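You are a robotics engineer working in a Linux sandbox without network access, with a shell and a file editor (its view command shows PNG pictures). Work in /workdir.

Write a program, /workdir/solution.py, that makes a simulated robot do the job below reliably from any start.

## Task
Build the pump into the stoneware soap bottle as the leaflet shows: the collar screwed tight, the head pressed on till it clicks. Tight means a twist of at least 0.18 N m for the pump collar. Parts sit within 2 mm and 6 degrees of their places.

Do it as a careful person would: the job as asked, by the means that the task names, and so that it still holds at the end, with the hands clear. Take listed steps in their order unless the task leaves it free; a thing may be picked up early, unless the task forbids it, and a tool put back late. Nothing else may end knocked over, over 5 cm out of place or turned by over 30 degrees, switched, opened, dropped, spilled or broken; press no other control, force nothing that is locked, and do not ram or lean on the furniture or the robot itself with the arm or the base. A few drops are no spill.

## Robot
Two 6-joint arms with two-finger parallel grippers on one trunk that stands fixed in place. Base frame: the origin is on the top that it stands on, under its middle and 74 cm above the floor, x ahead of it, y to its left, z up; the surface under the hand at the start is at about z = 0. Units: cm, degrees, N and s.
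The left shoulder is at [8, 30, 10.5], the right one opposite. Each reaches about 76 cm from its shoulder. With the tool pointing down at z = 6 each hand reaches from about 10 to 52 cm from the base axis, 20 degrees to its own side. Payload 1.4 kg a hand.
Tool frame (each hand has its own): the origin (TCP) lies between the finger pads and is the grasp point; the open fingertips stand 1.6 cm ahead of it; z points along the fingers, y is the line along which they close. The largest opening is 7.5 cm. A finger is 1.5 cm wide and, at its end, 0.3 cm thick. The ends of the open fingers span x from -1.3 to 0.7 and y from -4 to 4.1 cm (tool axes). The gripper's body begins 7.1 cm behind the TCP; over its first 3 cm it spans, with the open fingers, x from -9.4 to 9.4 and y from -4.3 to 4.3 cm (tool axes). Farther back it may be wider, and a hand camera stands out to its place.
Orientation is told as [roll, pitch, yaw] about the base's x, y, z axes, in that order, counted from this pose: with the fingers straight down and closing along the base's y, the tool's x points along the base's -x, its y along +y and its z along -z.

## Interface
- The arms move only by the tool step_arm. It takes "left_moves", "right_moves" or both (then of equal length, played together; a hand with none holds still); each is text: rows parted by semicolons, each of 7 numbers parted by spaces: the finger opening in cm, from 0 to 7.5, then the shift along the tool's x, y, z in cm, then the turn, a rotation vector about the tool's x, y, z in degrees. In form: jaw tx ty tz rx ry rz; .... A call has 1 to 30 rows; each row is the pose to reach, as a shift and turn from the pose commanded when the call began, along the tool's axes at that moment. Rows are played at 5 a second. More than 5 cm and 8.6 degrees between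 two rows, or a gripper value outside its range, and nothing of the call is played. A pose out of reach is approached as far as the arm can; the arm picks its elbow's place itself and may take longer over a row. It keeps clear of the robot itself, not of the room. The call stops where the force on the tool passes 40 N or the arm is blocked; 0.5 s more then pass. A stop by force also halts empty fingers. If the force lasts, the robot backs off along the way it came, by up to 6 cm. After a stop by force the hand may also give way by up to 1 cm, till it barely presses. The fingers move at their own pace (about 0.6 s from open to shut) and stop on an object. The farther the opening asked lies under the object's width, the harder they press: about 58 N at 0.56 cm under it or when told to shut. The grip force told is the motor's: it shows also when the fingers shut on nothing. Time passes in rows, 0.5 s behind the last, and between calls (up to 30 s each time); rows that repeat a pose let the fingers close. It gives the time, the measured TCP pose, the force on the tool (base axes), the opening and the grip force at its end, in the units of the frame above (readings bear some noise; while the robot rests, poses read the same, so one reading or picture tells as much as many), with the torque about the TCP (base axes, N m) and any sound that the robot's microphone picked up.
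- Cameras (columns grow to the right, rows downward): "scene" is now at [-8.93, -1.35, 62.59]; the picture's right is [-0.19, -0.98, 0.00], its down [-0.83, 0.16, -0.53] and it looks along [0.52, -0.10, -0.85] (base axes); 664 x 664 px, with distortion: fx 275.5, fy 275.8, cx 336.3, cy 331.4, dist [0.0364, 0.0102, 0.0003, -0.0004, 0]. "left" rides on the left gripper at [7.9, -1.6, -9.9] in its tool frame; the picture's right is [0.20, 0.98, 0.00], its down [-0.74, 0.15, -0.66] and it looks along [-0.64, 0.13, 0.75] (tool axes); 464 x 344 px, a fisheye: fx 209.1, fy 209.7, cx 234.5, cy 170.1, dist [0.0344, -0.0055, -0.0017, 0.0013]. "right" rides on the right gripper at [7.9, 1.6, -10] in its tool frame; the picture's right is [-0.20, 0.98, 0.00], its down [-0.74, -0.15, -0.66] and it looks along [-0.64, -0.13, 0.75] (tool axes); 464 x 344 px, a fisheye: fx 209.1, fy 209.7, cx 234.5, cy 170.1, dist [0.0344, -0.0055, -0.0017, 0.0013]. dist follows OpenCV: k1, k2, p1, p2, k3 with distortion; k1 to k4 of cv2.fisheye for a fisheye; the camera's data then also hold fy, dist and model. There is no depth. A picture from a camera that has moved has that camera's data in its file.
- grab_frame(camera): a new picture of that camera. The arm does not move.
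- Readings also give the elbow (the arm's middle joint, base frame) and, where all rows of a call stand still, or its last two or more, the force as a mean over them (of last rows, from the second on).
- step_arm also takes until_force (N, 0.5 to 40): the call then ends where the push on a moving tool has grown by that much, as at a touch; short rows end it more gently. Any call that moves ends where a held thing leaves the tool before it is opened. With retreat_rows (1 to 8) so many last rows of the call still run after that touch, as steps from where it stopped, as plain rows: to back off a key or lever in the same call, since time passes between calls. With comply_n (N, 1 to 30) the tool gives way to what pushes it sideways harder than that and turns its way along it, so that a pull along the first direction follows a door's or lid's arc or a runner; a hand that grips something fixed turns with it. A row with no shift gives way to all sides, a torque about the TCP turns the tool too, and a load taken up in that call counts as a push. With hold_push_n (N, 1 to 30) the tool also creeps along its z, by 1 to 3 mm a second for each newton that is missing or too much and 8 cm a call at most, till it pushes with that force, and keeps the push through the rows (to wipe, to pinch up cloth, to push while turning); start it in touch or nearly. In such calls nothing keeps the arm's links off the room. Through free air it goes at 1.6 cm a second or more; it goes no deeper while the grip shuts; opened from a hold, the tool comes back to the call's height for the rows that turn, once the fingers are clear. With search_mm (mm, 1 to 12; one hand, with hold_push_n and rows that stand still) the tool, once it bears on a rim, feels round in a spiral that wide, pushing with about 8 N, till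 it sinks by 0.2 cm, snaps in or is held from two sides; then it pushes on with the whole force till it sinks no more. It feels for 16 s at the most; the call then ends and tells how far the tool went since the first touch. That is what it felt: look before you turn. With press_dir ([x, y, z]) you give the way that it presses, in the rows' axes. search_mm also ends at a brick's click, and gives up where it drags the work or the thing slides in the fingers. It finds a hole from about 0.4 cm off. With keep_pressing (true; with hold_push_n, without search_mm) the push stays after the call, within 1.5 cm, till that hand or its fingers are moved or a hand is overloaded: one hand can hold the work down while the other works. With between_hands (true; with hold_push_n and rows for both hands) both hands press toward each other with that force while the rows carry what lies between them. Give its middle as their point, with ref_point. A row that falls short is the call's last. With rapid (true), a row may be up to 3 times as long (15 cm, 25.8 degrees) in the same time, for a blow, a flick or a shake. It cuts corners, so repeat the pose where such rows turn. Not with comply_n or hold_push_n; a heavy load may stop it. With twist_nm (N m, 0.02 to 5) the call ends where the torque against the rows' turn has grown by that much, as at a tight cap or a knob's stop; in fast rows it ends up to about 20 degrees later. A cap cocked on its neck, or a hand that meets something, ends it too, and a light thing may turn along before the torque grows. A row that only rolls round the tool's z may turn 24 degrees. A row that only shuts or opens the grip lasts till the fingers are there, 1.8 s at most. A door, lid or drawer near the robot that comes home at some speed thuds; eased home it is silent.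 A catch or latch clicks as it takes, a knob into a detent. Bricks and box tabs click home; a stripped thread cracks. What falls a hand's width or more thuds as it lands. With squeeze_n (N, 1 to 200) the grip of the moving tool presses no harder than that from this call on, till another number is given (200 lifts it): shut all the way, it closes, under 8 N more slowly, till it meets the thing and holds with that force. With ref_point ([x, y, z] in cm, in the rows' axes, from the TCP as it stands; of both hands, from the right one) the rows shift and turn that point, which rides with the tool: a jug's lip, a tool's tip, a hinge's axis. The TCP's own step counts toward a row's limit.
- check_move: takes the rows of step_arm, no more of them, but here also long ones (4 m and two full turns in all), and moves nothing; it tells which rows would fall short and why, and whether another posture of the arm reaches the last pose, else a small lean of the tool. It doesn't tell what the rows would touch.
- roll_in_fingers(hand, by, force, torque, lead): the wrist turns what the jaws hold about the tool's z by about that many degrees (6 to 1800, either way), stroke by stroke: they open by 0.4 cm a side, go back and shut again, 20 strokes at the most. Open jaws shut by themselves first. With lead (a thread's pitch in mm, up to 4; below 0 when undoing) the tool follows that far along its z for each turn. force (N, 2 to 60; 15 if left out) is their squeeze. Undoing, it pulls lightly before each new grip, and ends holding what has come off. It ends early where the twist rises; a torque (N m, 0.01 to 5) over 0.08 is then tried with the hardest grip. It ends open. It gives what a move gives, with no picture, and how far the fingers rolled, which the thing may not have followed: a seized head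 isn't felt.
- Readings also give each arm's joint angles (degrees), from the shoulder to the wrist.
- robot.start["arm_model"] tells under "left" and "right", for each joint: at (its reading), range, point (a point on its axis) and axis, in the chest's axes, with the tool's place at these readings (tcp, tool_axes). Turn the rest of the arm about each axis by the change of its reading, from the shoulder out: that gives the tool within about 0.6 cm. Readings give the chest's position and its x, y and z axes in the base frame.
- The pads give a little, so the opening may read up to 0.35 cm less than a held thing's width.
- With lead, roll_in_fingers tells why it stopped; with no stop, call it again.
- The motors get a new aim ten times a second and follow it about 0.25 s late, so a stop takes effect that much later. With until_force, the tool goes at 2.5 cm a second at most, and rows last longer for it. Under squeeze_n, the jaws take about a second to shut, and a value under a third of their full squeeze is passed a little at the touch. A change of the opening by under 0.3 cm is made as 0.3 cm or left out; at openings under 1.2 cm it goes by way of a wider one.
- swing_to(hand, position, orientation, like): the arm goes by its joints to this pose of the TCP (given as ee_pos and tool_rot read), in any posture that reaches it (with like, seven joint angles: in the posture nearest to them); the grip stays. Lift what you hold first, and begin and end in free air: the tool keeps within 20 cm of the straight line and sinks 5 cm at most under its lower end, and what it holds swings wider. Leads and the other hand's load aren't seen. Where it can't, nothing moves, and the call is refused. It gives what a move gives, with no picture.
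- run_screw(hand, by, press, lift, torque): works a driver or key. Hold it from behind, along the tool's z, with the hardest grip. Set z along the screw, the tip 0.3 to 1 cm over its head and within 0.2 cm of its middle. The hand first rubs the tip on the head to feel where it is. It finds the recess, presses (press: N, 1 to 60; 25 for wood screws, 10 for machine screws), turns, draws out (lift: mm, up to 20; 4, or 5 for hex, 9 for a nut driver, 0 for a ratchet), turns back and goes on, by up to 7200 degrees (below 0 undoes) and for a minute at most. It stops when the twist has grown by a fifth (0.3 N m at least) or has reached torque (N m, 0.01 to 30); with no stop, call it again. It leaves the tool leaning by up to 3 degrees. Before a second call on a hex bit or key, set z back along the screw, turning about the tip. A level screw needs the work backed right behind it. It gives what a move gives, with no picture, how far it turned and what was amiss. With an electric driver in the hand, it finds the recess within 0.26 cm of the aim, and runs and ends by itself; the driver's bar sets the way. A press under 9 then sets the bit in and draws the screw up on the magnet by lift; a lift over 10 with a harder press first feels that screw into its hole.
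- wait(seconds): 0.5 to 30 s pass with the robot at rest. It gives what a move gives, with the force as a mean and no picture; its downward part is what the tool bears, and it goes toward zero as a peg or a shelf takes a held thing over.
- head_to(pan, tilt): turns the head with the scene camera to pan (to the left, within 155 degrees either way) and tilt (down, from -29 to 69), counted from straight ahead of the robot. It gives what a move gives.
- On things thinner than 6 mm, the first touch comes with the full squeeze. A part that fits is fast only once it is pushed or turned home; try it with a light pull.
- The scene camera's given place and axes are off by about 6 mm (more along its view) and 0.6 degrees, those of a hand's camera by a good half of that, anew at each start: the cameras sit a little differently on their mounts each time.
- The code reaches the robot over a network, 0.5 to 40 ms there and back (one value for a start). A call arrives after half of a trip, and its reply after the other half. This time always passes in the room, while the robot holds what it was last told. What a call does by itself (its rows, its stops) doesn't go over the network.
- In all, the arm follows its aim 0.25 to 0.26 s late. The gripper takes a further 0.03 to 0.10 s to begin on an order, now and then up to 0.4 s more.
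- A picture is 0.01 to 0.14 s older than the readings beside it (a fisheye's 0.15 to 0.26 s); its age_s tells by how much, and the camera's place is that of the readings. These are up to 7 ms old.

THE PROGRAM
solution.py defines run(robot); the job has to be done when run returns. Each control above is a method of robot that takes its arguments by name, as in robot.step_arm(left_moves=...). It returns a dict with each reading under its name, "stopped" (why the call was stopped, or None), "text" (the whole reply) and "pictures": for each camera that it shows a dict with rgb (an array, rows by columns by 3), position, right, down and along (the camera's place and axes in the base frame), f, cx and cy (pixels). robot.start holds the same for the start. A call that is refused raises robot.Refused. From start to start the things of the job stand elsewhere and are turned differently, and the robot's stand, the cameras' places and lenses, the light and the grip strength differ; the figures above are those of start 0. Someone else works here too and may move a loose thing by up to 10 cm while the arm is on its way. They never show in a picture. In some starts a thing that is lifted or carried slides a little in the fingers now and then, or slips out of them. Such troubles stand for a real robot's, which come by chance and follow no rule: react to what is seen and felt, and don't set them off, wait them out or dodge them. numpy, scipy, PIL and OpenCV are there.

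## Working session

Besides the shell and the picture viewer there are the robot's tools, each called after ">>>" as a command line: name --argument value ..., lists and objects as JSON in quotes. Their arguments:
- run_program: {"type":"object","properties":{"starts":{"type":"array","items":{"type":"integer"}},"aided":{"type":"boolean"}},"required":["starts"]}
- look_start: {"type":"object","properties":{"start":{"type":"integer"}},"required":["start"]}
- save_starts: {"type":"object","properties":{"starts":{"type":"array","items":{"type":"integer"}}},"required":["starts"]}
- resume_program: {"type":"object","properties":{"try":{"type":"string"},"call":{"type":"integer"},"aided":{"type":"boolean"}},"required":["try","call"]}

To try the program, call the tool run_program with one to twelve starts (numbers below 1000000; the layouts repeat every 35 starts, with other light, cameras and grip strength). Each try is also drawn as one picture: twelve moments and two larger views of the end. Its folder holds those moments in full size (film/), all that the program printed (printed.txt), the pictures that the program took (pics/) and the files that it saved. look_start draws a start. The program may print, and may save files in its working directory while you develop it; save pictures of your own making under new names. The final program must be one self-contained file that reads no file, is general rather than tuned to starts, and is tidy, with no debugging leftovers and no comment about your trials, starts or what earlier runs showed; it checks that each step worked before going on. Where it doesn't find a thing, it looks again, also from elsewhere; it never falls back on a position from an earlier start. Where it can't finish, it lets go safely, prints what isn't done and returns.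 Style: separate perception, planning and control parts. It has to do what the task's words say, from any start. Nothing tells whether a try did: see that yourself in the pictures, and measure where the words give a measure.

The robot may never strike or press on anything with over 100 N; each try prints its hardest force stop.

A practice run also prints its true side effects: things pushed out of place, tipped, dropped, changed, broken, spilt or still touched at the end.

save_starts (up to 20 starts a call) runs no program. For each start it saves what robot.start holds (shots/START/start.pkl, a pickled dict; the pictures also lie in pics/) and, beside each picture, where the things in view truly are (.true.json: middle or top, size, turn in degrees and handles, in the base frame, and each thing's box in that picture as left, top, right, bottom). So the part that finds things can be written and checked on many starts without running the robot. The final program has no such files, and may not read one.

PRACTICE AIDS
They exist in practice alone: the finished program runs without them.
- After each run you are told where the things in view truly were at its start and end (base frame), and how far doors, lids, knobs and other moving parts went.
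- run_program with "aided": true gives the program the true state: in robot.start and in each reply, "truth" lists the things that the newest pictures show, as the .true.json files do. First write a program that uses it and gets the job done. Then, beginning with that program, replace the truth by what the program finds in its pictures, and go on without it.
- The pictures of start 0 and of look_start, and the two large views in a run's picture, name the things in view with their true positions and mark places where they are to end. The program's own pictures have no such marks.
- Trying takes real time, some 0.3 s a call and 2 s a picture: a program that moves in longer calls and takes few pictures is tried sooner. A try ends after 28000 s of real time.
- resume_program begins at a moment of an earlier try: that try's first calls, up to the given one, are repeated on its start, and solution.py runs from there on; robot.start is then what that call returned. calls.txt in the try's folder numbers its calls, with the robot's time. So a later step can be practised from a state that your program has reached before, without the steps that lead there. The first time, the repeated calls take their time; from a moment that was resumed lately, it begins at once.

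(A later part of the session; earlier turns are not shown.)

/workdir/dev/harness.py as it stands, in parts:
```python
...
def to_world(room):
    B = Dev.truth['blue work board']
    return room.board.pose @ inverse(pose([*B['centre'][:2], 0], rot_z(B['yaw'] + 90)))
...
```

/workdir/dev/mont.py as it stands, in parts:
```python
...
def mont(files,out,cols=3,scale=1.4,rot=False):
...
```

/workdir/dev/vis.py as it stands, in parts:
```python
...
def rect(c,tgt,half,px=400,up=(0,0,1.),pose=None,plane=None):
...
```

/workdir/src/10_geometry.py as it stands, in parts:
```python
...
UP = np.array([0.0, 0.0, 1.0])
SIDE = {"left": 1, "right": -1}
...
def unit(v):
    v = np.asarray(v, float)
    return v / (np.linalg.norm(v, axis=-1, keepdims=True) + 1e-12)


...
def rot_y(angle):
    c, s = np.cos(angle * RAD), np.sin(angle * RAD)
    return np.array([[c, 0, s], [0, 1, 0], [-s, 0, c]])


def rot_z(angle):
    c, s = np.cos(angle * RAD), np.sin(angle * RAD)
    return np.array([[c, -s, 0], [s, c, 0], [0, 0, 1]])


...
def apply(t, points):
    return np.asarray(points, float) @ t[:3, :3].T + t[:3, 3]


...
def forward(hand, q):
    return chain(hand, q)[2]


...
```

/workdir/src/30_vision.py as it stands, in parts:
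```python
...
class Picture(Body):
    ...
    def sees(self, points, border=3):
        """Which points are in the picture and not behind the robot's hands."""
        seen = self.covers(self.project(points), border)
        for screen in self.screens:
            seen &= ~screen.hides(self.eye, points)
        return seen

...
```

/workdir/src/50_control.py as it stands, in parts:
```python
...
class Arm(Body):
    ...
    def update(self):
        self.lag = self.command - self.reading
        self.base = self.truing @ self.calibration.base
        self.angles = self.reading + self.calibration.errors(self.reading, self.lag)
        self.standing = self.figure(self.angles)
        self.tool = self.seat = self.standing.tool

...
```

```bash
cd /workdir; for f in dev/build.sh dev/harness.py dev/truth.py dev/aided.py dev/s2.py dev/core.py tmp/r1.py tmp/v2.py; do echo "## $f"; cat $f; done
```

```text
## dev/build.sh
#!/bin/sh
cd /workdir && cat src/*.py "$@" > solution.py && python3 -m py_compile solution.py
## dev/harness.py


import pickle, time, traceback, os, io
np.set_printoptions(precision=2, suppress=True, linewidth=220)
NAMES = {'bottle': 'stoneware bottle', 'gasket': 'neck gasket', 'barrel': 'pump barrel', 'ball': 'valve ball', 'spring': 'pump spring',
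         'piston': 'pump piston', 'collar': 'pump collar', 'head': 'pump head'}
KINDS = {k.name: k for k in (BOTTLE, GASKET, BARREL, BALL, SPRING, PISTON, COLLAR, HEAD)}
class Dev:
    truth = {}; shots = []; calls = 0; tag = None; t0 = time.time(); time = 0; worker = None; pictures = []; trace = []; fits = []; reply = None
_log = open('log.txt', 'w')
def log(*a): print('[%d %.0fs]' % (Dev.calls, Dev.time), *a, file=_log, flush=True)
_call = Link.call
def call(self, name, **kw):
    r = _call(self, name, **kw)
    if r is None: log('REFUSED', name, {k: v for k, v in kw.items() if 'moves' not in k}); return r
    Dev.calls += 1; Dev.time = r.get('time_s', Dev.time); Dev.reply = r
    for t in r.get('truth', []): Dev.truth[t['name']] = dict(t, call=Dev.calls)
    odd = [l for l in r['text'].split('\n') if l and not l.startswith(('time_s', 'left', 'right', 'chest', 'head pan')) or 'reach' in l]
    if name != 'grab_frame':
        if r['stopped'] or odd: log('NOTE', name, r['stopped'], odd)
        Dev.trace.append((Dev.calls, name, {h: (a.command, a.reading, a.force, a.moment, a.gap) for h, a in self.arms.items()}))
    return r
Link.call = call
_develop = Eyes.develop
def develop(self, camera, data):
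    p = _develop(self, camera, data)
    p.index = len(Dev.shots); Dev.pictures = Dev.pictures[-30:] + [p]
    Dev.shots.append(dict(camera=camera, data={k: v for k, v in data.items() if k != 'rgb'}, png=cv2.imencode('.png', data['rgb'][..., ::-1])[1], pose=p.pose, cov=p.cov, tag=Dev.tag, call=Dev.calls,
        arms={h: dict(base=a.calibration.base, angles=a.angles, gap=a.gap, reading=a.reading, lag=a.lag, mount=a.calibration.mount, held=a.held and a.held.kind.name, grasp=a.grasp) for h, a in self.arms.items()},
        truth=dict(Dev.truth), board=self.room.board.pose, things={n: t.pose for n, t in self.room.things.items()}, built=list(self.room.built), support=self.room.board.support * self.room.board.points))
    return p
Eyes.develop = develop
def dump():
    pickle.dump(Dev.shots, open('shots.pkl', 'wb')); pickle.dump(dict(trace=Dev.trace, fits=Dev.fits), open('trace.pkl', 'wb'))
    log('real %.0f s cpu %.0f s, %d calls, %d pictures' % (time.time() - Dev.t0, time.process_time(), Dev.calls, len(Dev.shots)))
def to_world(room):
    B = Dev.truth['blue work board']
    return room.board.pose @ inverse(pose([*B['centre'][:2], 0], rot_z(B['yaw'] + 90)))
def true_centre(room, name): return apply(to_world(room), Dev.truth[NAMES[name]]['centre'])
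def rel(name):
    """true centre of a part relative to the bottle's foot"""
    if NAMES[name] not in Dev.truth: return ''
    T, B = Dev.truth[NAMES[name]], Dev.truth[NAMES['bottle']]
    return 'TRUE %s origin %s tilt %s yaw %s (call %d) bottle %s tilt %s yaw %s' % (name, np.array(T['centre']) - B['centre'] + [0, 0, 5.2 - KINDS[name].middle[2]], T['tilt'], T['yaw'], T.get('call', 0), B['centre'], B['tilt'], B['yaw'])
def note(what, *a):
    W = Dev.worker
    if what == 'measured':
        things, pictures = a
        Dev.fits.append(dict(things=[(t.kind.name, t.pose, t.cov) for t in things], pictures=[(p.index, p.pose) for p in pictures]))
        log('  measured #%d pics' % (len(Dev.fits) - 1), [p.index for p in pictures], *['| %s %.2f/%d tilt %.1f err %s' % (t.kind.name, t.support, t.points, angle_between(t.axis, UP),
            apply(t.pose, t.kind.middle) - true_centre(W.room, t.kind.name) if NAMES.get(t.kind.name) in Dev.truth else '') for t in things])
    elif what in ('before grip', 'gripped', 'lifted'):
        step, arm, tool = a
        log(what, step.name, 'pad off', apply(arm.tool, PAD) - apply(tool, PAD), 'gap', arm.gap, 'q', arm.angles.round(0), 'lag', arm.lag)
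    elif what.startswith('gate'):
        step, arm, goal, off = a
        log(what, step.name, 'off', off, 'turn', difference(arm.tool, goal)[3:], 'gap', arm.gap, rel(step.name))
    else: log(what, *a)
class _P(pickle.Pickler):
    def persistent_id(s, o):
        if o is Dev.worker.link.robot: return 'robot'
        if isinstance(o, Kind) and o.name in KINDS: return 'kind:' + o.name
        if isinstance(o, type) or callable(o) and hasattr(o, '__code__'):
            if globals().get(o.__name__) is o: return 'global:' + o.__name__
def checkpoint(name):
    f = io.BytesIO(); _P(f).dump((Dev.worker, Dev.truth, Dev.calls, Dev.time)); open('state_%d.pkl' % Dev.calls, 'wb').write(f.getvalue()); log('CHECKPOINT', name, Dev.calls)
def restore(robot, path):
    class U(pickle.Unpickler):
        def persistent_load(s, i): return robot if i == 'robot' else KINDS[i[5:]] if i.startswith('kind:') else globals()[i[7:]]
    Dev.worker, Dev.truth, Dev.calls, Dev.time = U(open(path, 'rb')).load()
    log('restored', Dev.time, robot.start.get('time_s'))
    return Dev.worker
## dev/truth.py
def truth_thing(name, T, W, pictures, others=()):
    """A Thing from the practice truth; ambiguous turns are settled by the pictures."""
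    K = KINDS[name]; c = apply(W, T['centre']); mid = K.middle
    if T['tilt'] < 3 and name != 'head': return Thing(K, pose(c - mid), spread(.15, 1))
    cands = []
    if name == 'head':
        for az in (range(0, 360, 30) if 3 < T['tilt'] < 177 else [0]):
            Rm = rot(rot_z(az)[:, 0] * T['tilt'])
            for sp in range(0, 360, 30 if T['tilt'] > 20 else 90):
                R = Rm @ rot_z(T['yaw'] + sp) if T['tilt'] < 177 else rot_z(T['yaw'] + sp) @ Rm
                if T['tilt'] <= 20 or abs(wrap(4 * (heading(R[:, 0]) - T['yaw']))) < 60: cands.append(W[:3, :3] @ R)
    else:
        cands = [W[:3, :3] @ rot_z(T['yaw'] + az) @ rot_y(T['tilt']) for az in range(0, 360, 90 if T['tilt'] > 70 else 30)]
    P = sorted([p for p in pictures if p.sees(c[None]).all()], key=lambda p: np.linalg.norm(p.eye - c))[:3]
    best = None
    for R in cands:
        at = pose(c - R @ mid, R)
        lowest = apply(at, K.shell)[:, 2].min()
        if name == 'head' and lowest < -.35: continue
        t = Thing(K, at, spread(.2, 5))
        if not P: return t
        fit([t], [copy.copy(p) for p in P], (5, 3, 2), others)
        if best is None or t.support > best.support: best = t
    return best
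## dev/aided.py
def aided_start(robot, views=4):
    for t in robot.start.get('truth', []): Dev.truth[t['name']] = t
    link = Link(robot); eyes = Eyes(link); arms = link.arms
    scene = Picture(robot.start['pictures']['scene']); scene.screens = [a.standing for a in arms.values()]
    room = eyes.room = Room(eyes.find_board(scene)); W = Dev.worker = Worker(link, eyes)
    def from_truth(pictures, force=False):
        for n in KINDS:
            if NAMES[n] in Dev.truth and not any(a.held and a.held.kind.name == n for a in arms.values()) and (n == 'bottle' or n not in room.built):
                old = room.things.get(n)
                if force or old is None or np.linalg.norm(apply(old.pose, old.kind.middle) - true_centre(room, n)) > 1.3:
                    new = truth_thing(n, Dev.truth[NAMES[n]], to_world(room), pictures)
                    if old is not None and not force: log('MOVED', n, old.position, new.position)
                    if old is None: room.things[n] = new
                    else:
                        if n == 'bottle':
                            for m in room.built[1:]: room.things[m].pose = shifted(room.things[m].pose, new.position - old.position)
                        old.pose, old.cov = new.pose, new.cov
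    Dev.from_truth = from_truth
    from_truth([])
    Dev.tag = 'start'
    for h in SIDE: eyes.learn_fingers(eyes.develop(h, robot.start['pictures'][h]))
    for h, a in arms.items(): a.recount(); W.park(a)
    Dev.tag = 'rest'
    for h, a in arms.items():
        eyes.learn_fingers(eyes.look(h)); a.fingers(1.4); eyes.learn_fingers(eyes.look(h))
    for h, a in arms.items():
        Dev.tag = 'survey'
        for q in survey_postures(W.planner, h, views):
            try: W.travel(a, q); eyes.look(h); from_truth([])
            except Trouble as e: log(e)
        W.park(a)
    from_truth(Dev.pictures, True)
    room.things['ball'].pose = pose(apply(room.board.pose, BALL_SEAT)); room.things['gasket'].pose = pose(apply(room.board.pose, GASKET_SEAT))
    return W
## dev/s2.py
def run(robot):
  try:
    W = aided_start(robot); checkpoint('surveyed')
    for step in STEPS[:5]:
        Dev.tag = step.name; W.eyes.look('scene'); Dev.from_truth(Dev.pictures)
        ways = W.grasps.ways(step, W.things[step.name])
        if not ways: log('no way', step.name); break
        w = ways[0]; log('WAY', step.name, w.hand, w.cost, np.degrees(np.arctan2(-w.hold[2, 0], -w.hold[2, 2])))
        arm = W.take(step, w); W.eyes.look('scene'); Dev.from_truth(Dev.pictures); checkpoint('taken ' + step.name)
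        W.bring(arm, step); checkpoint('brought ' + step.name)
        if step.release < step.gates[-1][0]:
            arm.line(W.goal(arm, step, step.release), pace=0.5); W.sight(arm, step); log('down', arm.held.position - W.things['bottle'].position, arm.lag, rel(step.name))
        W.let_go(arm, step)
        for h in SIDE: W.eyes.look(h)
        if step.name == 'barrel': W.measure([W.things['bottle'], W.things['barrel']], SIDE, [spread(.15, .3), spread(.1, 1)])
        log('DONE', rel(step.name), '||', rel('gasket')); checkpoint('done ' + step.name)
  except Exception: log(traceback.format_exc()); print('failed')
  finally: dump()
## dev/core.py
import glob,pickle,sys,time,os
for f in sorted(glob.glob('/workdir/src/*.py')): exec(compile(open(f).read(),f,'exec'))
np.set_printoptions(precision=2,suppress=True,linewidth=200)
sys.path.insert(0,'/workdir/dev')
from mont import mont
from scipy.spatial.transform import Rotation as _Rot
def old_frames(path):
    L=pickle.load(open(path,'rb'));out=[];T={}
    for n,kw,d in L:
        for t in d.get('truth',[]): T[t['name']]=t
        if n=='grab_frame':
            h=kw['camera'];p=Picture(d['pictures'][h]);p.hand=h;p.truth=dict(T);p.tag=d.get('tag');s=d['state']
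            p.qs={a:backward(a,pose(s[a+'_ee_pos'],_Rot.from_euler('xyz',s[a+'_tool_rot'],degrees=True).as_matrix()@TOOL_DOWN)) for a in SIDE}
            p.lags={a:backward(a,pose(*d['cmd'][a]))-p.qs[a] for a in SIDE};p.gaps={a:s[a+'_finger_gap'] for a in SIDE}
            out.append(p)
    return out
def true_board(T):
    B=T['blue work board'];return Thing(BOARD,pose([*B['centre'][:2],0],rot_z(B['yaw']+90)),spread(0,0))
def dots(im,uv,s,col=(0,255,0),r=10):
    for u in uv:
        if np.abs(u).max()<5000: cv2.circle(im,tuple(np.round(((u+.5)*s-.5)*16).astype(int)),r,col,-1,cv2.LINE_AA,4)
def big(p,s,gamma=1.): return cv2.resize((255*(p.rgb[...,::-1]/255)**gamma).astype(np.uint8),None,fx=s,fy=s,interpolation=cv2.INTER_CUBIC)
def rect(p,tgt,half,px=400,up=(0,0,1.),plane=None,gamma=1.):
    d=unit(np.array(tgt)-p.eye)
    if plane is None: r=unit(np.cross(d,up));u=np.cross(r,d)
    else: r,u=map(np.array,plane)
    s=(np.arange(px)+.5)/px*2-1
    uv=p.project(tgt+half*(s[None,:,None]*r-s[:,None,None]*u)).astype(np.float32)
    im=cv2.remap((255*(p.rgb[...,::-1]/255)**gamma).astype(np.uint8),uv[...,0],uv[...,1],cv2.INTER_CUBIC)
    n=np.cross(r,u)
    def to(X):
        v=X-p.eye;Y=p.eye+v*(((tgt-p.eye)@n)/(v@n))[:,None]-tgt
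        return (np.stack([Y@r,-Y@u],1)/half+1)/2*px-.5
    return im,to
NAMES = {'bottle': 'stoneware bottle', 'gasket': 'neck gasket', 'barrel': 'pump barrel', 'ball': 'valve ball', 'spring': 'pump spring',
         'piston': 'pump piston', 'collar': 'pump collar', 'head': 'pump head'}
KINDS = {k.name: k for k in (BOTTLE, GASKET, BARREL, BALL, SPRING, PISTON, COLLAR, HEAD)}
def rundir(r):
    return r if '/' in str(r) else sorted(glob.glob('/workdir/runs/%s'%r) or glob.glob('/workdir/runs/%s*'%r))[-1]
def shots(run,want=None):
    out=[]
    for i,s in enumerate(pickle.load(open(rundir(run)+'/shots.pkl','rb'))):
        if want and not want(i,s): continue
        d=dict(s['data'],rgb=cv2.imdecode(s['png'],1)[...,::-1]);p=Picture(d);p.raw=d;p.given=p.pose;p.pose,p.cov=s['pose'],s['cov'];p.s=s;p.camera=s['camera'];p.tag=s['tag'];p.index=i
        p.screens=[Figure(h,a['base'],a['angles'],a['gap']) for h,a in s['arms'].items()]
        if p.camera!='scene': p.tool=p.pose@inverse(s['arms'][p.camera]['mount'])
        p.board=Thing(BOARD,s['board'],spread(0,0));p.truth=s['truth'];out.append(p)
    return out
def to_world(p):
    B=p.truth['blue work board'];return p.board.pose@inverse(pose([*B['centre'][:2],0],rot_z(B['yaw']+90)))
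def true_centre(p,name): return apply(to_world(p),p.truth[NAMES[name]]['centre'])
def edges_drawn(p,things,s=2,reach=2,gamma=.9):
    im=big(p,s,gamma)
    for t in things:
        X,N=t.outline(p,[o for o in things if o is not t and o.kind.opaque]);off,cl=find_edges(p,t.kind,X,N,reach);uv=p.project(X);ok=(abs(off)<.9)&(cl>.3)
        dots(im,uv[ok],s,(0,255,0),16);dots(im,uv[~ok&(cl>.3)],s,(0,0,255),16);dots(im,uv[cl<=.3],s,(0,255,255),12)
    return im
def label(im,t): cv2.putText(im,str(t),(4,16),0,.55,(0,0,0),4);return cv2.putText(im,str(t),(4,16),0,.55,(0,255,255),1)
class FakeLink:
    def __init__(s,p):
        d={}
        for h in SIDE:
            t=forward(h,p.s['arms'][h]['reading'])
            d.update({h+'_ee_pos':t[:3,3],h+'_tool_rot':_Rot.from_matrix(t[:3,:3]@TOOL_DOWN).as_euler('xyz',degrees=True),h+'_finger_gap':7.5,h+'_contact_force':[0]*3,h+'_moment':[0]*3})
        s.arms={h:Arm(s,h,d) for h in SIDE}
def replay(P,verbose=False):
    L=FakeLink(P[0]);E=Eyes(L);E.room=Room(P[0].board);out=[];err={h:[] for h in SIDE}
    if 'bottle' in P[0].s['things']: E.room.things['bottle']=Thing(BOTTLE,P[0].s['things']['bottle'])
    for p in P:
        for h,a in L.arms.items():
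            d=p.s['arms'][h];a.reading=d['reading'];a.command=d['reading']+d['lag'];a.gap=d['gap'];a.update()
        if p.camera!='scene': a=L.arms[p.camera];e,cov=a.calibration.camera(a.reading,a.lag)
        q=E.develop(p.camera,p.raw);q.s=p.s;q.tag=p.tag;q.index=p.index;q.board=p.board;q.truth=p.truth;q.raw=p.raw;out.append(q)
        if p.camera!='scene':
            if p.tag in('start','rest'):E.learn_fingers(q)
            d=difference(q.pose,e);err[p.camera].append(d)
            if verbose: print(p.index,p.camera,p.tag,d,np.sqrt(np.diag(cov)),E.room.board.points,'%.2f'%E.room.board.support)
    return out,L,err
def fitview(run,ks,half=3.2,px=380,at=None):
    F=pickle.load(open(rundir(run)+'/trace.pkl','rb'))['fits'];out=[]
    for k in ks:
        f=F[k];P={p.index:p for p in shots(run,lambda i,s:i in [j for j,_ in f['pictures']])}
        T=[Thing(KINDS[n],t,c) for n,t,c in f['things']]
        for j,at_ in f['pictures']:
            p=P[j];p.pose=at_;b=[t for t in T if t.kind is BOTTLE]
            c=apply(b[0].pose,[0,0,11.2]) if b else apply(T[0].pose,T[0].kind.middle)
            im,to=rect(p,c,half,px,gamma=.8)
            for t,col in zip(T,[(0,0,255),(0,255,0),(255,0,255),(255,255,0)]):
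                X,N=t.outline(p,[o for o in T if o is not t and o.kind.opaque])
                if len(X):dots(im,to(X),1,col,12)
            out.append(label(im,'#%d %s %.0fcm'%(k,p.camera,np.linalg.norm(p.eye-c))))
    return out

def find_edges(p,kind,X,N,reach):
    class T:
        def outline(s,a,b): return X,N
        def carriers(s): return []
    t=T();t.kind=kind
    return Edges(t,p,reach).nearest(0,reach)
def edge_rates(picture, points, normals, origin):
    scale = picture.focal[0] / np.linalg.norm(points - picture.eye, axis=1, keepdims=True)
    return np.hstack([normals, np.cross(points - origin, normals) * RAD]) * scale
## tmp/r1.py
import sys;sys.path.insert(0,'/workdir/dev')
from core import *
for r in sys.argv[1:]:
    P=shots(r,lambda i,s:i<45);t0=time.time();out,L,err=replay(P)
    e=np.array([x for h in SIDE for x in err[h][5:]])
    d=np.array([difference(a.pose,b.pose) for a,b in zip(out,P)])
    print(r,len(P),'%.1fs'%(time.time()-t0),'pred rms',np.sqrt((e**2).mean(0)),'vs old max',abs(d[4:]).max(0))
## tmp/v2.py
import sys;sys.path.insert(0,'/workdir/dev')
from core import *
def fingers_kind(gap):
    return Kind("fingers",[loft(*[(z, x0, x1, side * (y0 + gap / 2), side * (y1 + gap / 2)) for z, x0, x1, y0, y1 in sections]) for side in (1, -1) for sections in (FINGER_TIP, FINGER_ROOT)], black_borders, 0.3)
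BACK=0;FULL=1
def run_one(run,show=()):
    F=pickle.load(open(rundir(run)+'/trace.pkl','rb'))['fits'];S={p.index:p for p in shots(run)};ims=[];cur=None
    for k,f in enumerate(F):
        if len(f['pictures'])<2: back=S[f['pictures'][0][0]];continue
        P=[S[j] for j,_ in f['pictures']];A=P[0].s['arms'];hs=[h for h in SIDE if A[h]['held']]
        if not hs: continue
        h=hs[0];name=A[h]['held'];step=[s for s in STEPS if s.name==name][0];own=[p for p in P if p.camera==h][0];oth=[p for p in P if p.camera!=h][0]
        first=cur!=name
        if first:
            cur=name;grasp=A[h]['grasp'];bp=own.s['things']['bottle']
        if BACK: oth.backdrop=back.rgb
        for p in P: p.screens=[x for x,hh in zip(p.screens,SIDE) if hh!=h]
        bottle=Thing(BOTTLE,pose([*bp[:2,3],1.2]),spread([.12,.12,.01],[.1,.1,0]));T=[bottle]
        for m in own.s['built'][1:]:
            if m in('gasket','barrel'):
                t=Thing(KINDS[m],bottle.pose@pose([0,0,{'gasket':10.43,'barrel':1.0}[m]]),spread([.05,.05,.04],[.3,.3,0]));t.ride(bottle);T.append(t)
        fg=Thing(fingers_kind(A[h]['gap']),own.tool,spread(.03,.1));fg.ride(own)
        grasp=grasp.copy();grasp[1,3]-=apply(grasp,UP*step.height)[1]
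        R=np.kron(np.eye(2),own.tool[:3,:3]);held=Thing(KINDS[name],own.tool@grasp)
        C=spread([.25,.03,.25],[1.5,5,1]) if first else spread([.04,.03,.04],[.7,1,.5])
        C=R@C@R.T;lever=held.position-apply(held.pose,UP*step.height);J=np.eye(6);J[:3,3:]=np.cross(np.eye(3),lever).T*RAD;held.cov=J@C@J.T
        held.ride(fg)
        T+=[fg]+([held] )
        t0=time.time();fit(T,[oth,own],(20,5,2,2) if first else (10,3,2,2));dt=time.time()-t0
        grasp=held.seat;bp=bottle.pose
        Tr=own.truth if own.index>oth.index else oth.truth;W=to_world(own)[:3,:3]
        true=W@(np.array(Tr[NAMES[name]]['centre'])-Tr[NAMES['bottle']]['centre'])
        est=apply(held.pose,held.kind.middle)-apply(bottle.pose,BOTTLE.middle)
        old={n:t for n,t,c in f['things']};oe=apply(old[name],held.kind.middle)-apply(old['bottle'],BOTTLE.middle)-true if name in old else 0
        print(k,name,'err',est-true,'tilt %.1f/%s'%(angle_between(held.axis,UP),Tr[NAMES[name]]['tilt']),'g',apply(grasp,UP*step.height),' '.join('%s %.2f/%d'%(t.kind.name[:3],t.support,t.points) for t in T),'%.1fs'%dt)
        if k in show:
            for p in (own,oth):
                im,to=(big(p,1.7),lambda X:(p.project(X)+.5)*1.7-.5) if FULL else rect(p,apply(bottle.pose,[0,0,12]),4,380,gamma=.8)
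                for t,col in zip(T[::-1],[(0,0,255),(0,255,0),(255,0,255),(255,255,0),(255,0,0)]):
                    X,N=t.outline(p,[o for o in T if o is not t and o.kind.opaque])
                    if len(X):dots(im,to(X),1,col,12)
                ims.append(label(im,'#%d %s'%(k,p.camera)))
    return ims
if __name__=='__main__':
    ims=run_one('014_start8',[14])+run_one('014_start33',[12,21])
    mont(ims,'tmp/v.png',2,1)
```

View /workdir/start0/pics/000_scene.png

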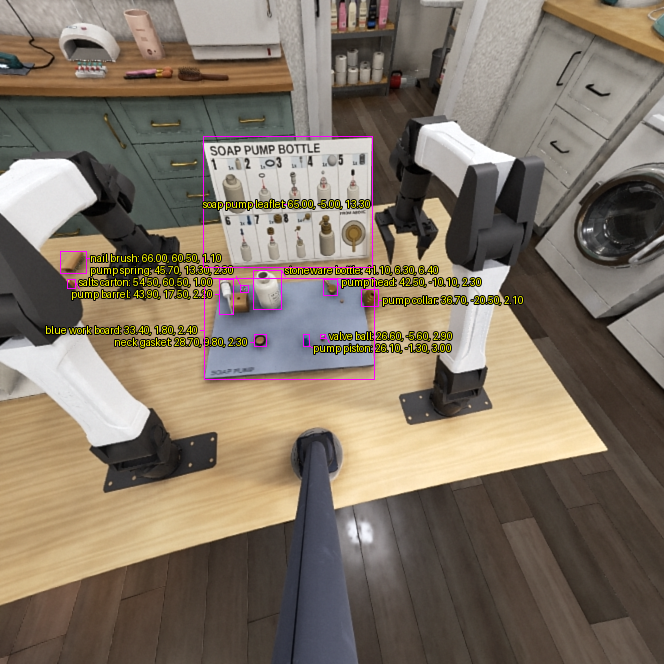

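```bash
cd /workdir; python3 - <<'E'
import re
s=open('dev/core.py').read()
s=s.replace("""            t=forward(h,p.s['arms'][h]['reading'])
            d.update({""","""            q=p.s['arms'][h]['reading'];t=forward(h,q);k=SIDE[h]
            d.update({h+'_joint angles':np.array([-k*q[0],q[1],0,q[2]+90,q[3],k*q[4]+90,-k*q[5]]),""")
open('dev/core.py','w').write(s)
E
python3 tmp/r1.py 012_start0 013_start2 013_start3 014_start31; ls shots/0 shots/0/pics; cat shots/0/pics/*scene*.true.json | head -c 2500
```

```text
012_start0 36 2.6s pred rms [0.07 0.05 0.07 0.12 0.13 0.1 ] vs old max [0.5  0.14 0.29 0.4  0.53 0.2 ]
013_start2 36 2.5s pred rms [0.04 0.05 0.06 0.11 0.14 0.07] vs old max [0.39 0.1  0.62 0.29 0.74 0.39]
013_start3 36 2.4s pred rms [0.08 0.07 0.05 0.24 0.16 0.1 ] vs old max [0.97 0.44 0.19 0.66 1.07 0.77]
014_start31 45 2.7s pred rms [0.03 0.03 0.05 0.11 0.13 0.06] vs old max [0.14 0.14 0.23 0.21 0.5  0.17]
shots/0:
pics
start.pkl

shots/0/pics:
000_left.json
000_left.png
000_left.true.json
000_right.json
000_right.png
000_right.true.json
000_scene.json
000_scene.png
000_scene.true.json
{"time_s": 0.0, "things": [{"name": "stoneware bottle", "centre": [41.1, 6.3, 6.4], "size": [5.8, 5.8, 10.4], "yaw": -39.0, "tilt": 0, "foot_top_z": [1.2, 11.6], "box": [253, 270, 281, 309]}, {"name": "neck gasket", "centre": [28.7, 9.8, 2.3], "size": [2.9, 2.9, 0.3], "yaw": -96.0, "tilt": 0, "foot_top_z": [2.1, 2.4], "box": [254, 334, 266, 346]}, {"name": "pump barrel", "centre": [43.9, 17.5, 2.2], "size": [2.9, 2.9, 10.8], "yaw": 100.0, "tilt": 84, "foot_top_z": [0.3, 4.2], "box": [219, 279, 233, 314]}, {"name": "valve ball", "centre": [26.6, -5.6, 2.9], "size": [1.2, 1.2, 1.2], "yaw": -96.0, "tilt": 0, "foot_top_z": [2.3, 3.5], "box": [320, 334, 325, 338]}, {"name": "pump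 spring", "centre": [45.7, 13.3, 2.3], "size": [1.4, 1.5, 2.2], "yaw": 62.0, "tilt": 0, "foot_top_z": [1.2, 3.4], "box": [240, 285, 248, 292]}, {"name": "pump piston", "centre": [26.1, -1.3, 3.0], "size": [1.5, 1.5, 3.6], "yaw": -115.0, "tilt": 0, "foot_top_z": [1.2, 4.8], "box": [303, 334, 309, 346]}, {"name": "pump collar", "centre": [36.7, -20.5, 2.1], "size": [3.7, 3.7, 2.9], "yaw": -13.0, "tilt": 22, "foot_top_z": [-0.1, 4.2], "box": [361, 289, 378, 306]}, {"name": "pump head", "centre": [42.5, -10.1, 2.3], "size": [2.6, 5.7, 2.2], "yaw": 113.0, "tilt": 0, "foot_top_z": [1.2, 3.4], "box": [323, 279, 337, 295]}, {"name": "blue work board", "centre": [33.4, 1.8, 2.4], "size": [40.0, 28.0, 4.8], "yaw": -96.0, "tilt": 0, "foot_top_z": [0.0, 4.8], "box": [204, 278, 374, 379]}, {"name": "soap pump leaflet", "centre": [65.0, -5.0, 13.3], "size": [42.0, 19.3, 26.5], "yaw": -95.0, "tilt": 0, "foot_top_z": [0.0, 26.5], "box": [203, 136, 372, 267]}, {"name": "salts carton", "centre": [54.5, 60.5, 1.0], "size": [7.0, 4.0, 2.0], "yaw": -175.0, "tilt": 0, "foot_top_z": [0.0, 2.0], "box": [67, 279, 75, 288]}, {"name": "nail brush", "centre": [66.0, 60.5, 1.1], "size": [7.0, 3.0, 2.1], "yaw": 170.0, "tilt": 0, "foot_top_z": [0.0, 2.1], "box": [60, 251, 86, 273]}, {"name": "lavender soap", "centre": [54.0, 68.5, 1.1], "size": [7.2, 4.4, 2.1], "yaw": 175.0, "tilt": 0, "foot_top_z": [0.0, 2.1]}]}
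```

```bash
cd /workdir; cat > tmp/l1.py <<'E'
import sys;sys.path.insert(0,'/workdir/dev')
from core import *
best=[]
for r in ['013_start2','013_start3','013_start15','013_start19','013_start21','013_start33','012_start0','014_start8','014_start33']:
    for p in shots(r):
        L=p.truth.get('soap pump leaflet')
        if not L or p.camera=='scene':continue
        W=to_world(p);R=W[:3,:3]@rot_z(L['yaw']+90);c=apply(W,[*L['centre'][:2],0])
        foot=c-R[:,0]*9.6;up=R@rot_y(20)@UP;tg=foot+up*7-R[:,1]*12
        pts=tg+np.array([a*R[:,1]*7+b*up*6 for a in(-1,0,1) for b in(-1,0,1)])
        if p.sees(pts).mean()>.85: best.append((np.linalg.norm(p.eye-tg)/max(.1,unit(p.eye-tg)@np.cross(up,R[:,1]))**.7,r,p.index,rect(p,tg,10,500,plane=(-R[:,1],up))[0]))
best.sort(key=lambda b:b[0]);print([b[:3] for b in best[:4]])
mont([b[3] for b in best[:2]],'tmp/v.png',2,1)
E
python3 tmp/l1.py
```

```text
[(np.float64(21.10471052930959), '013_start21', 32), (np.float64(25.895109776924812), '013_start15', 33), (np.float64(26.408840128791354), '013_start33', 14), (np.float64(27.273687341515156), '012_start0', 29)]
```

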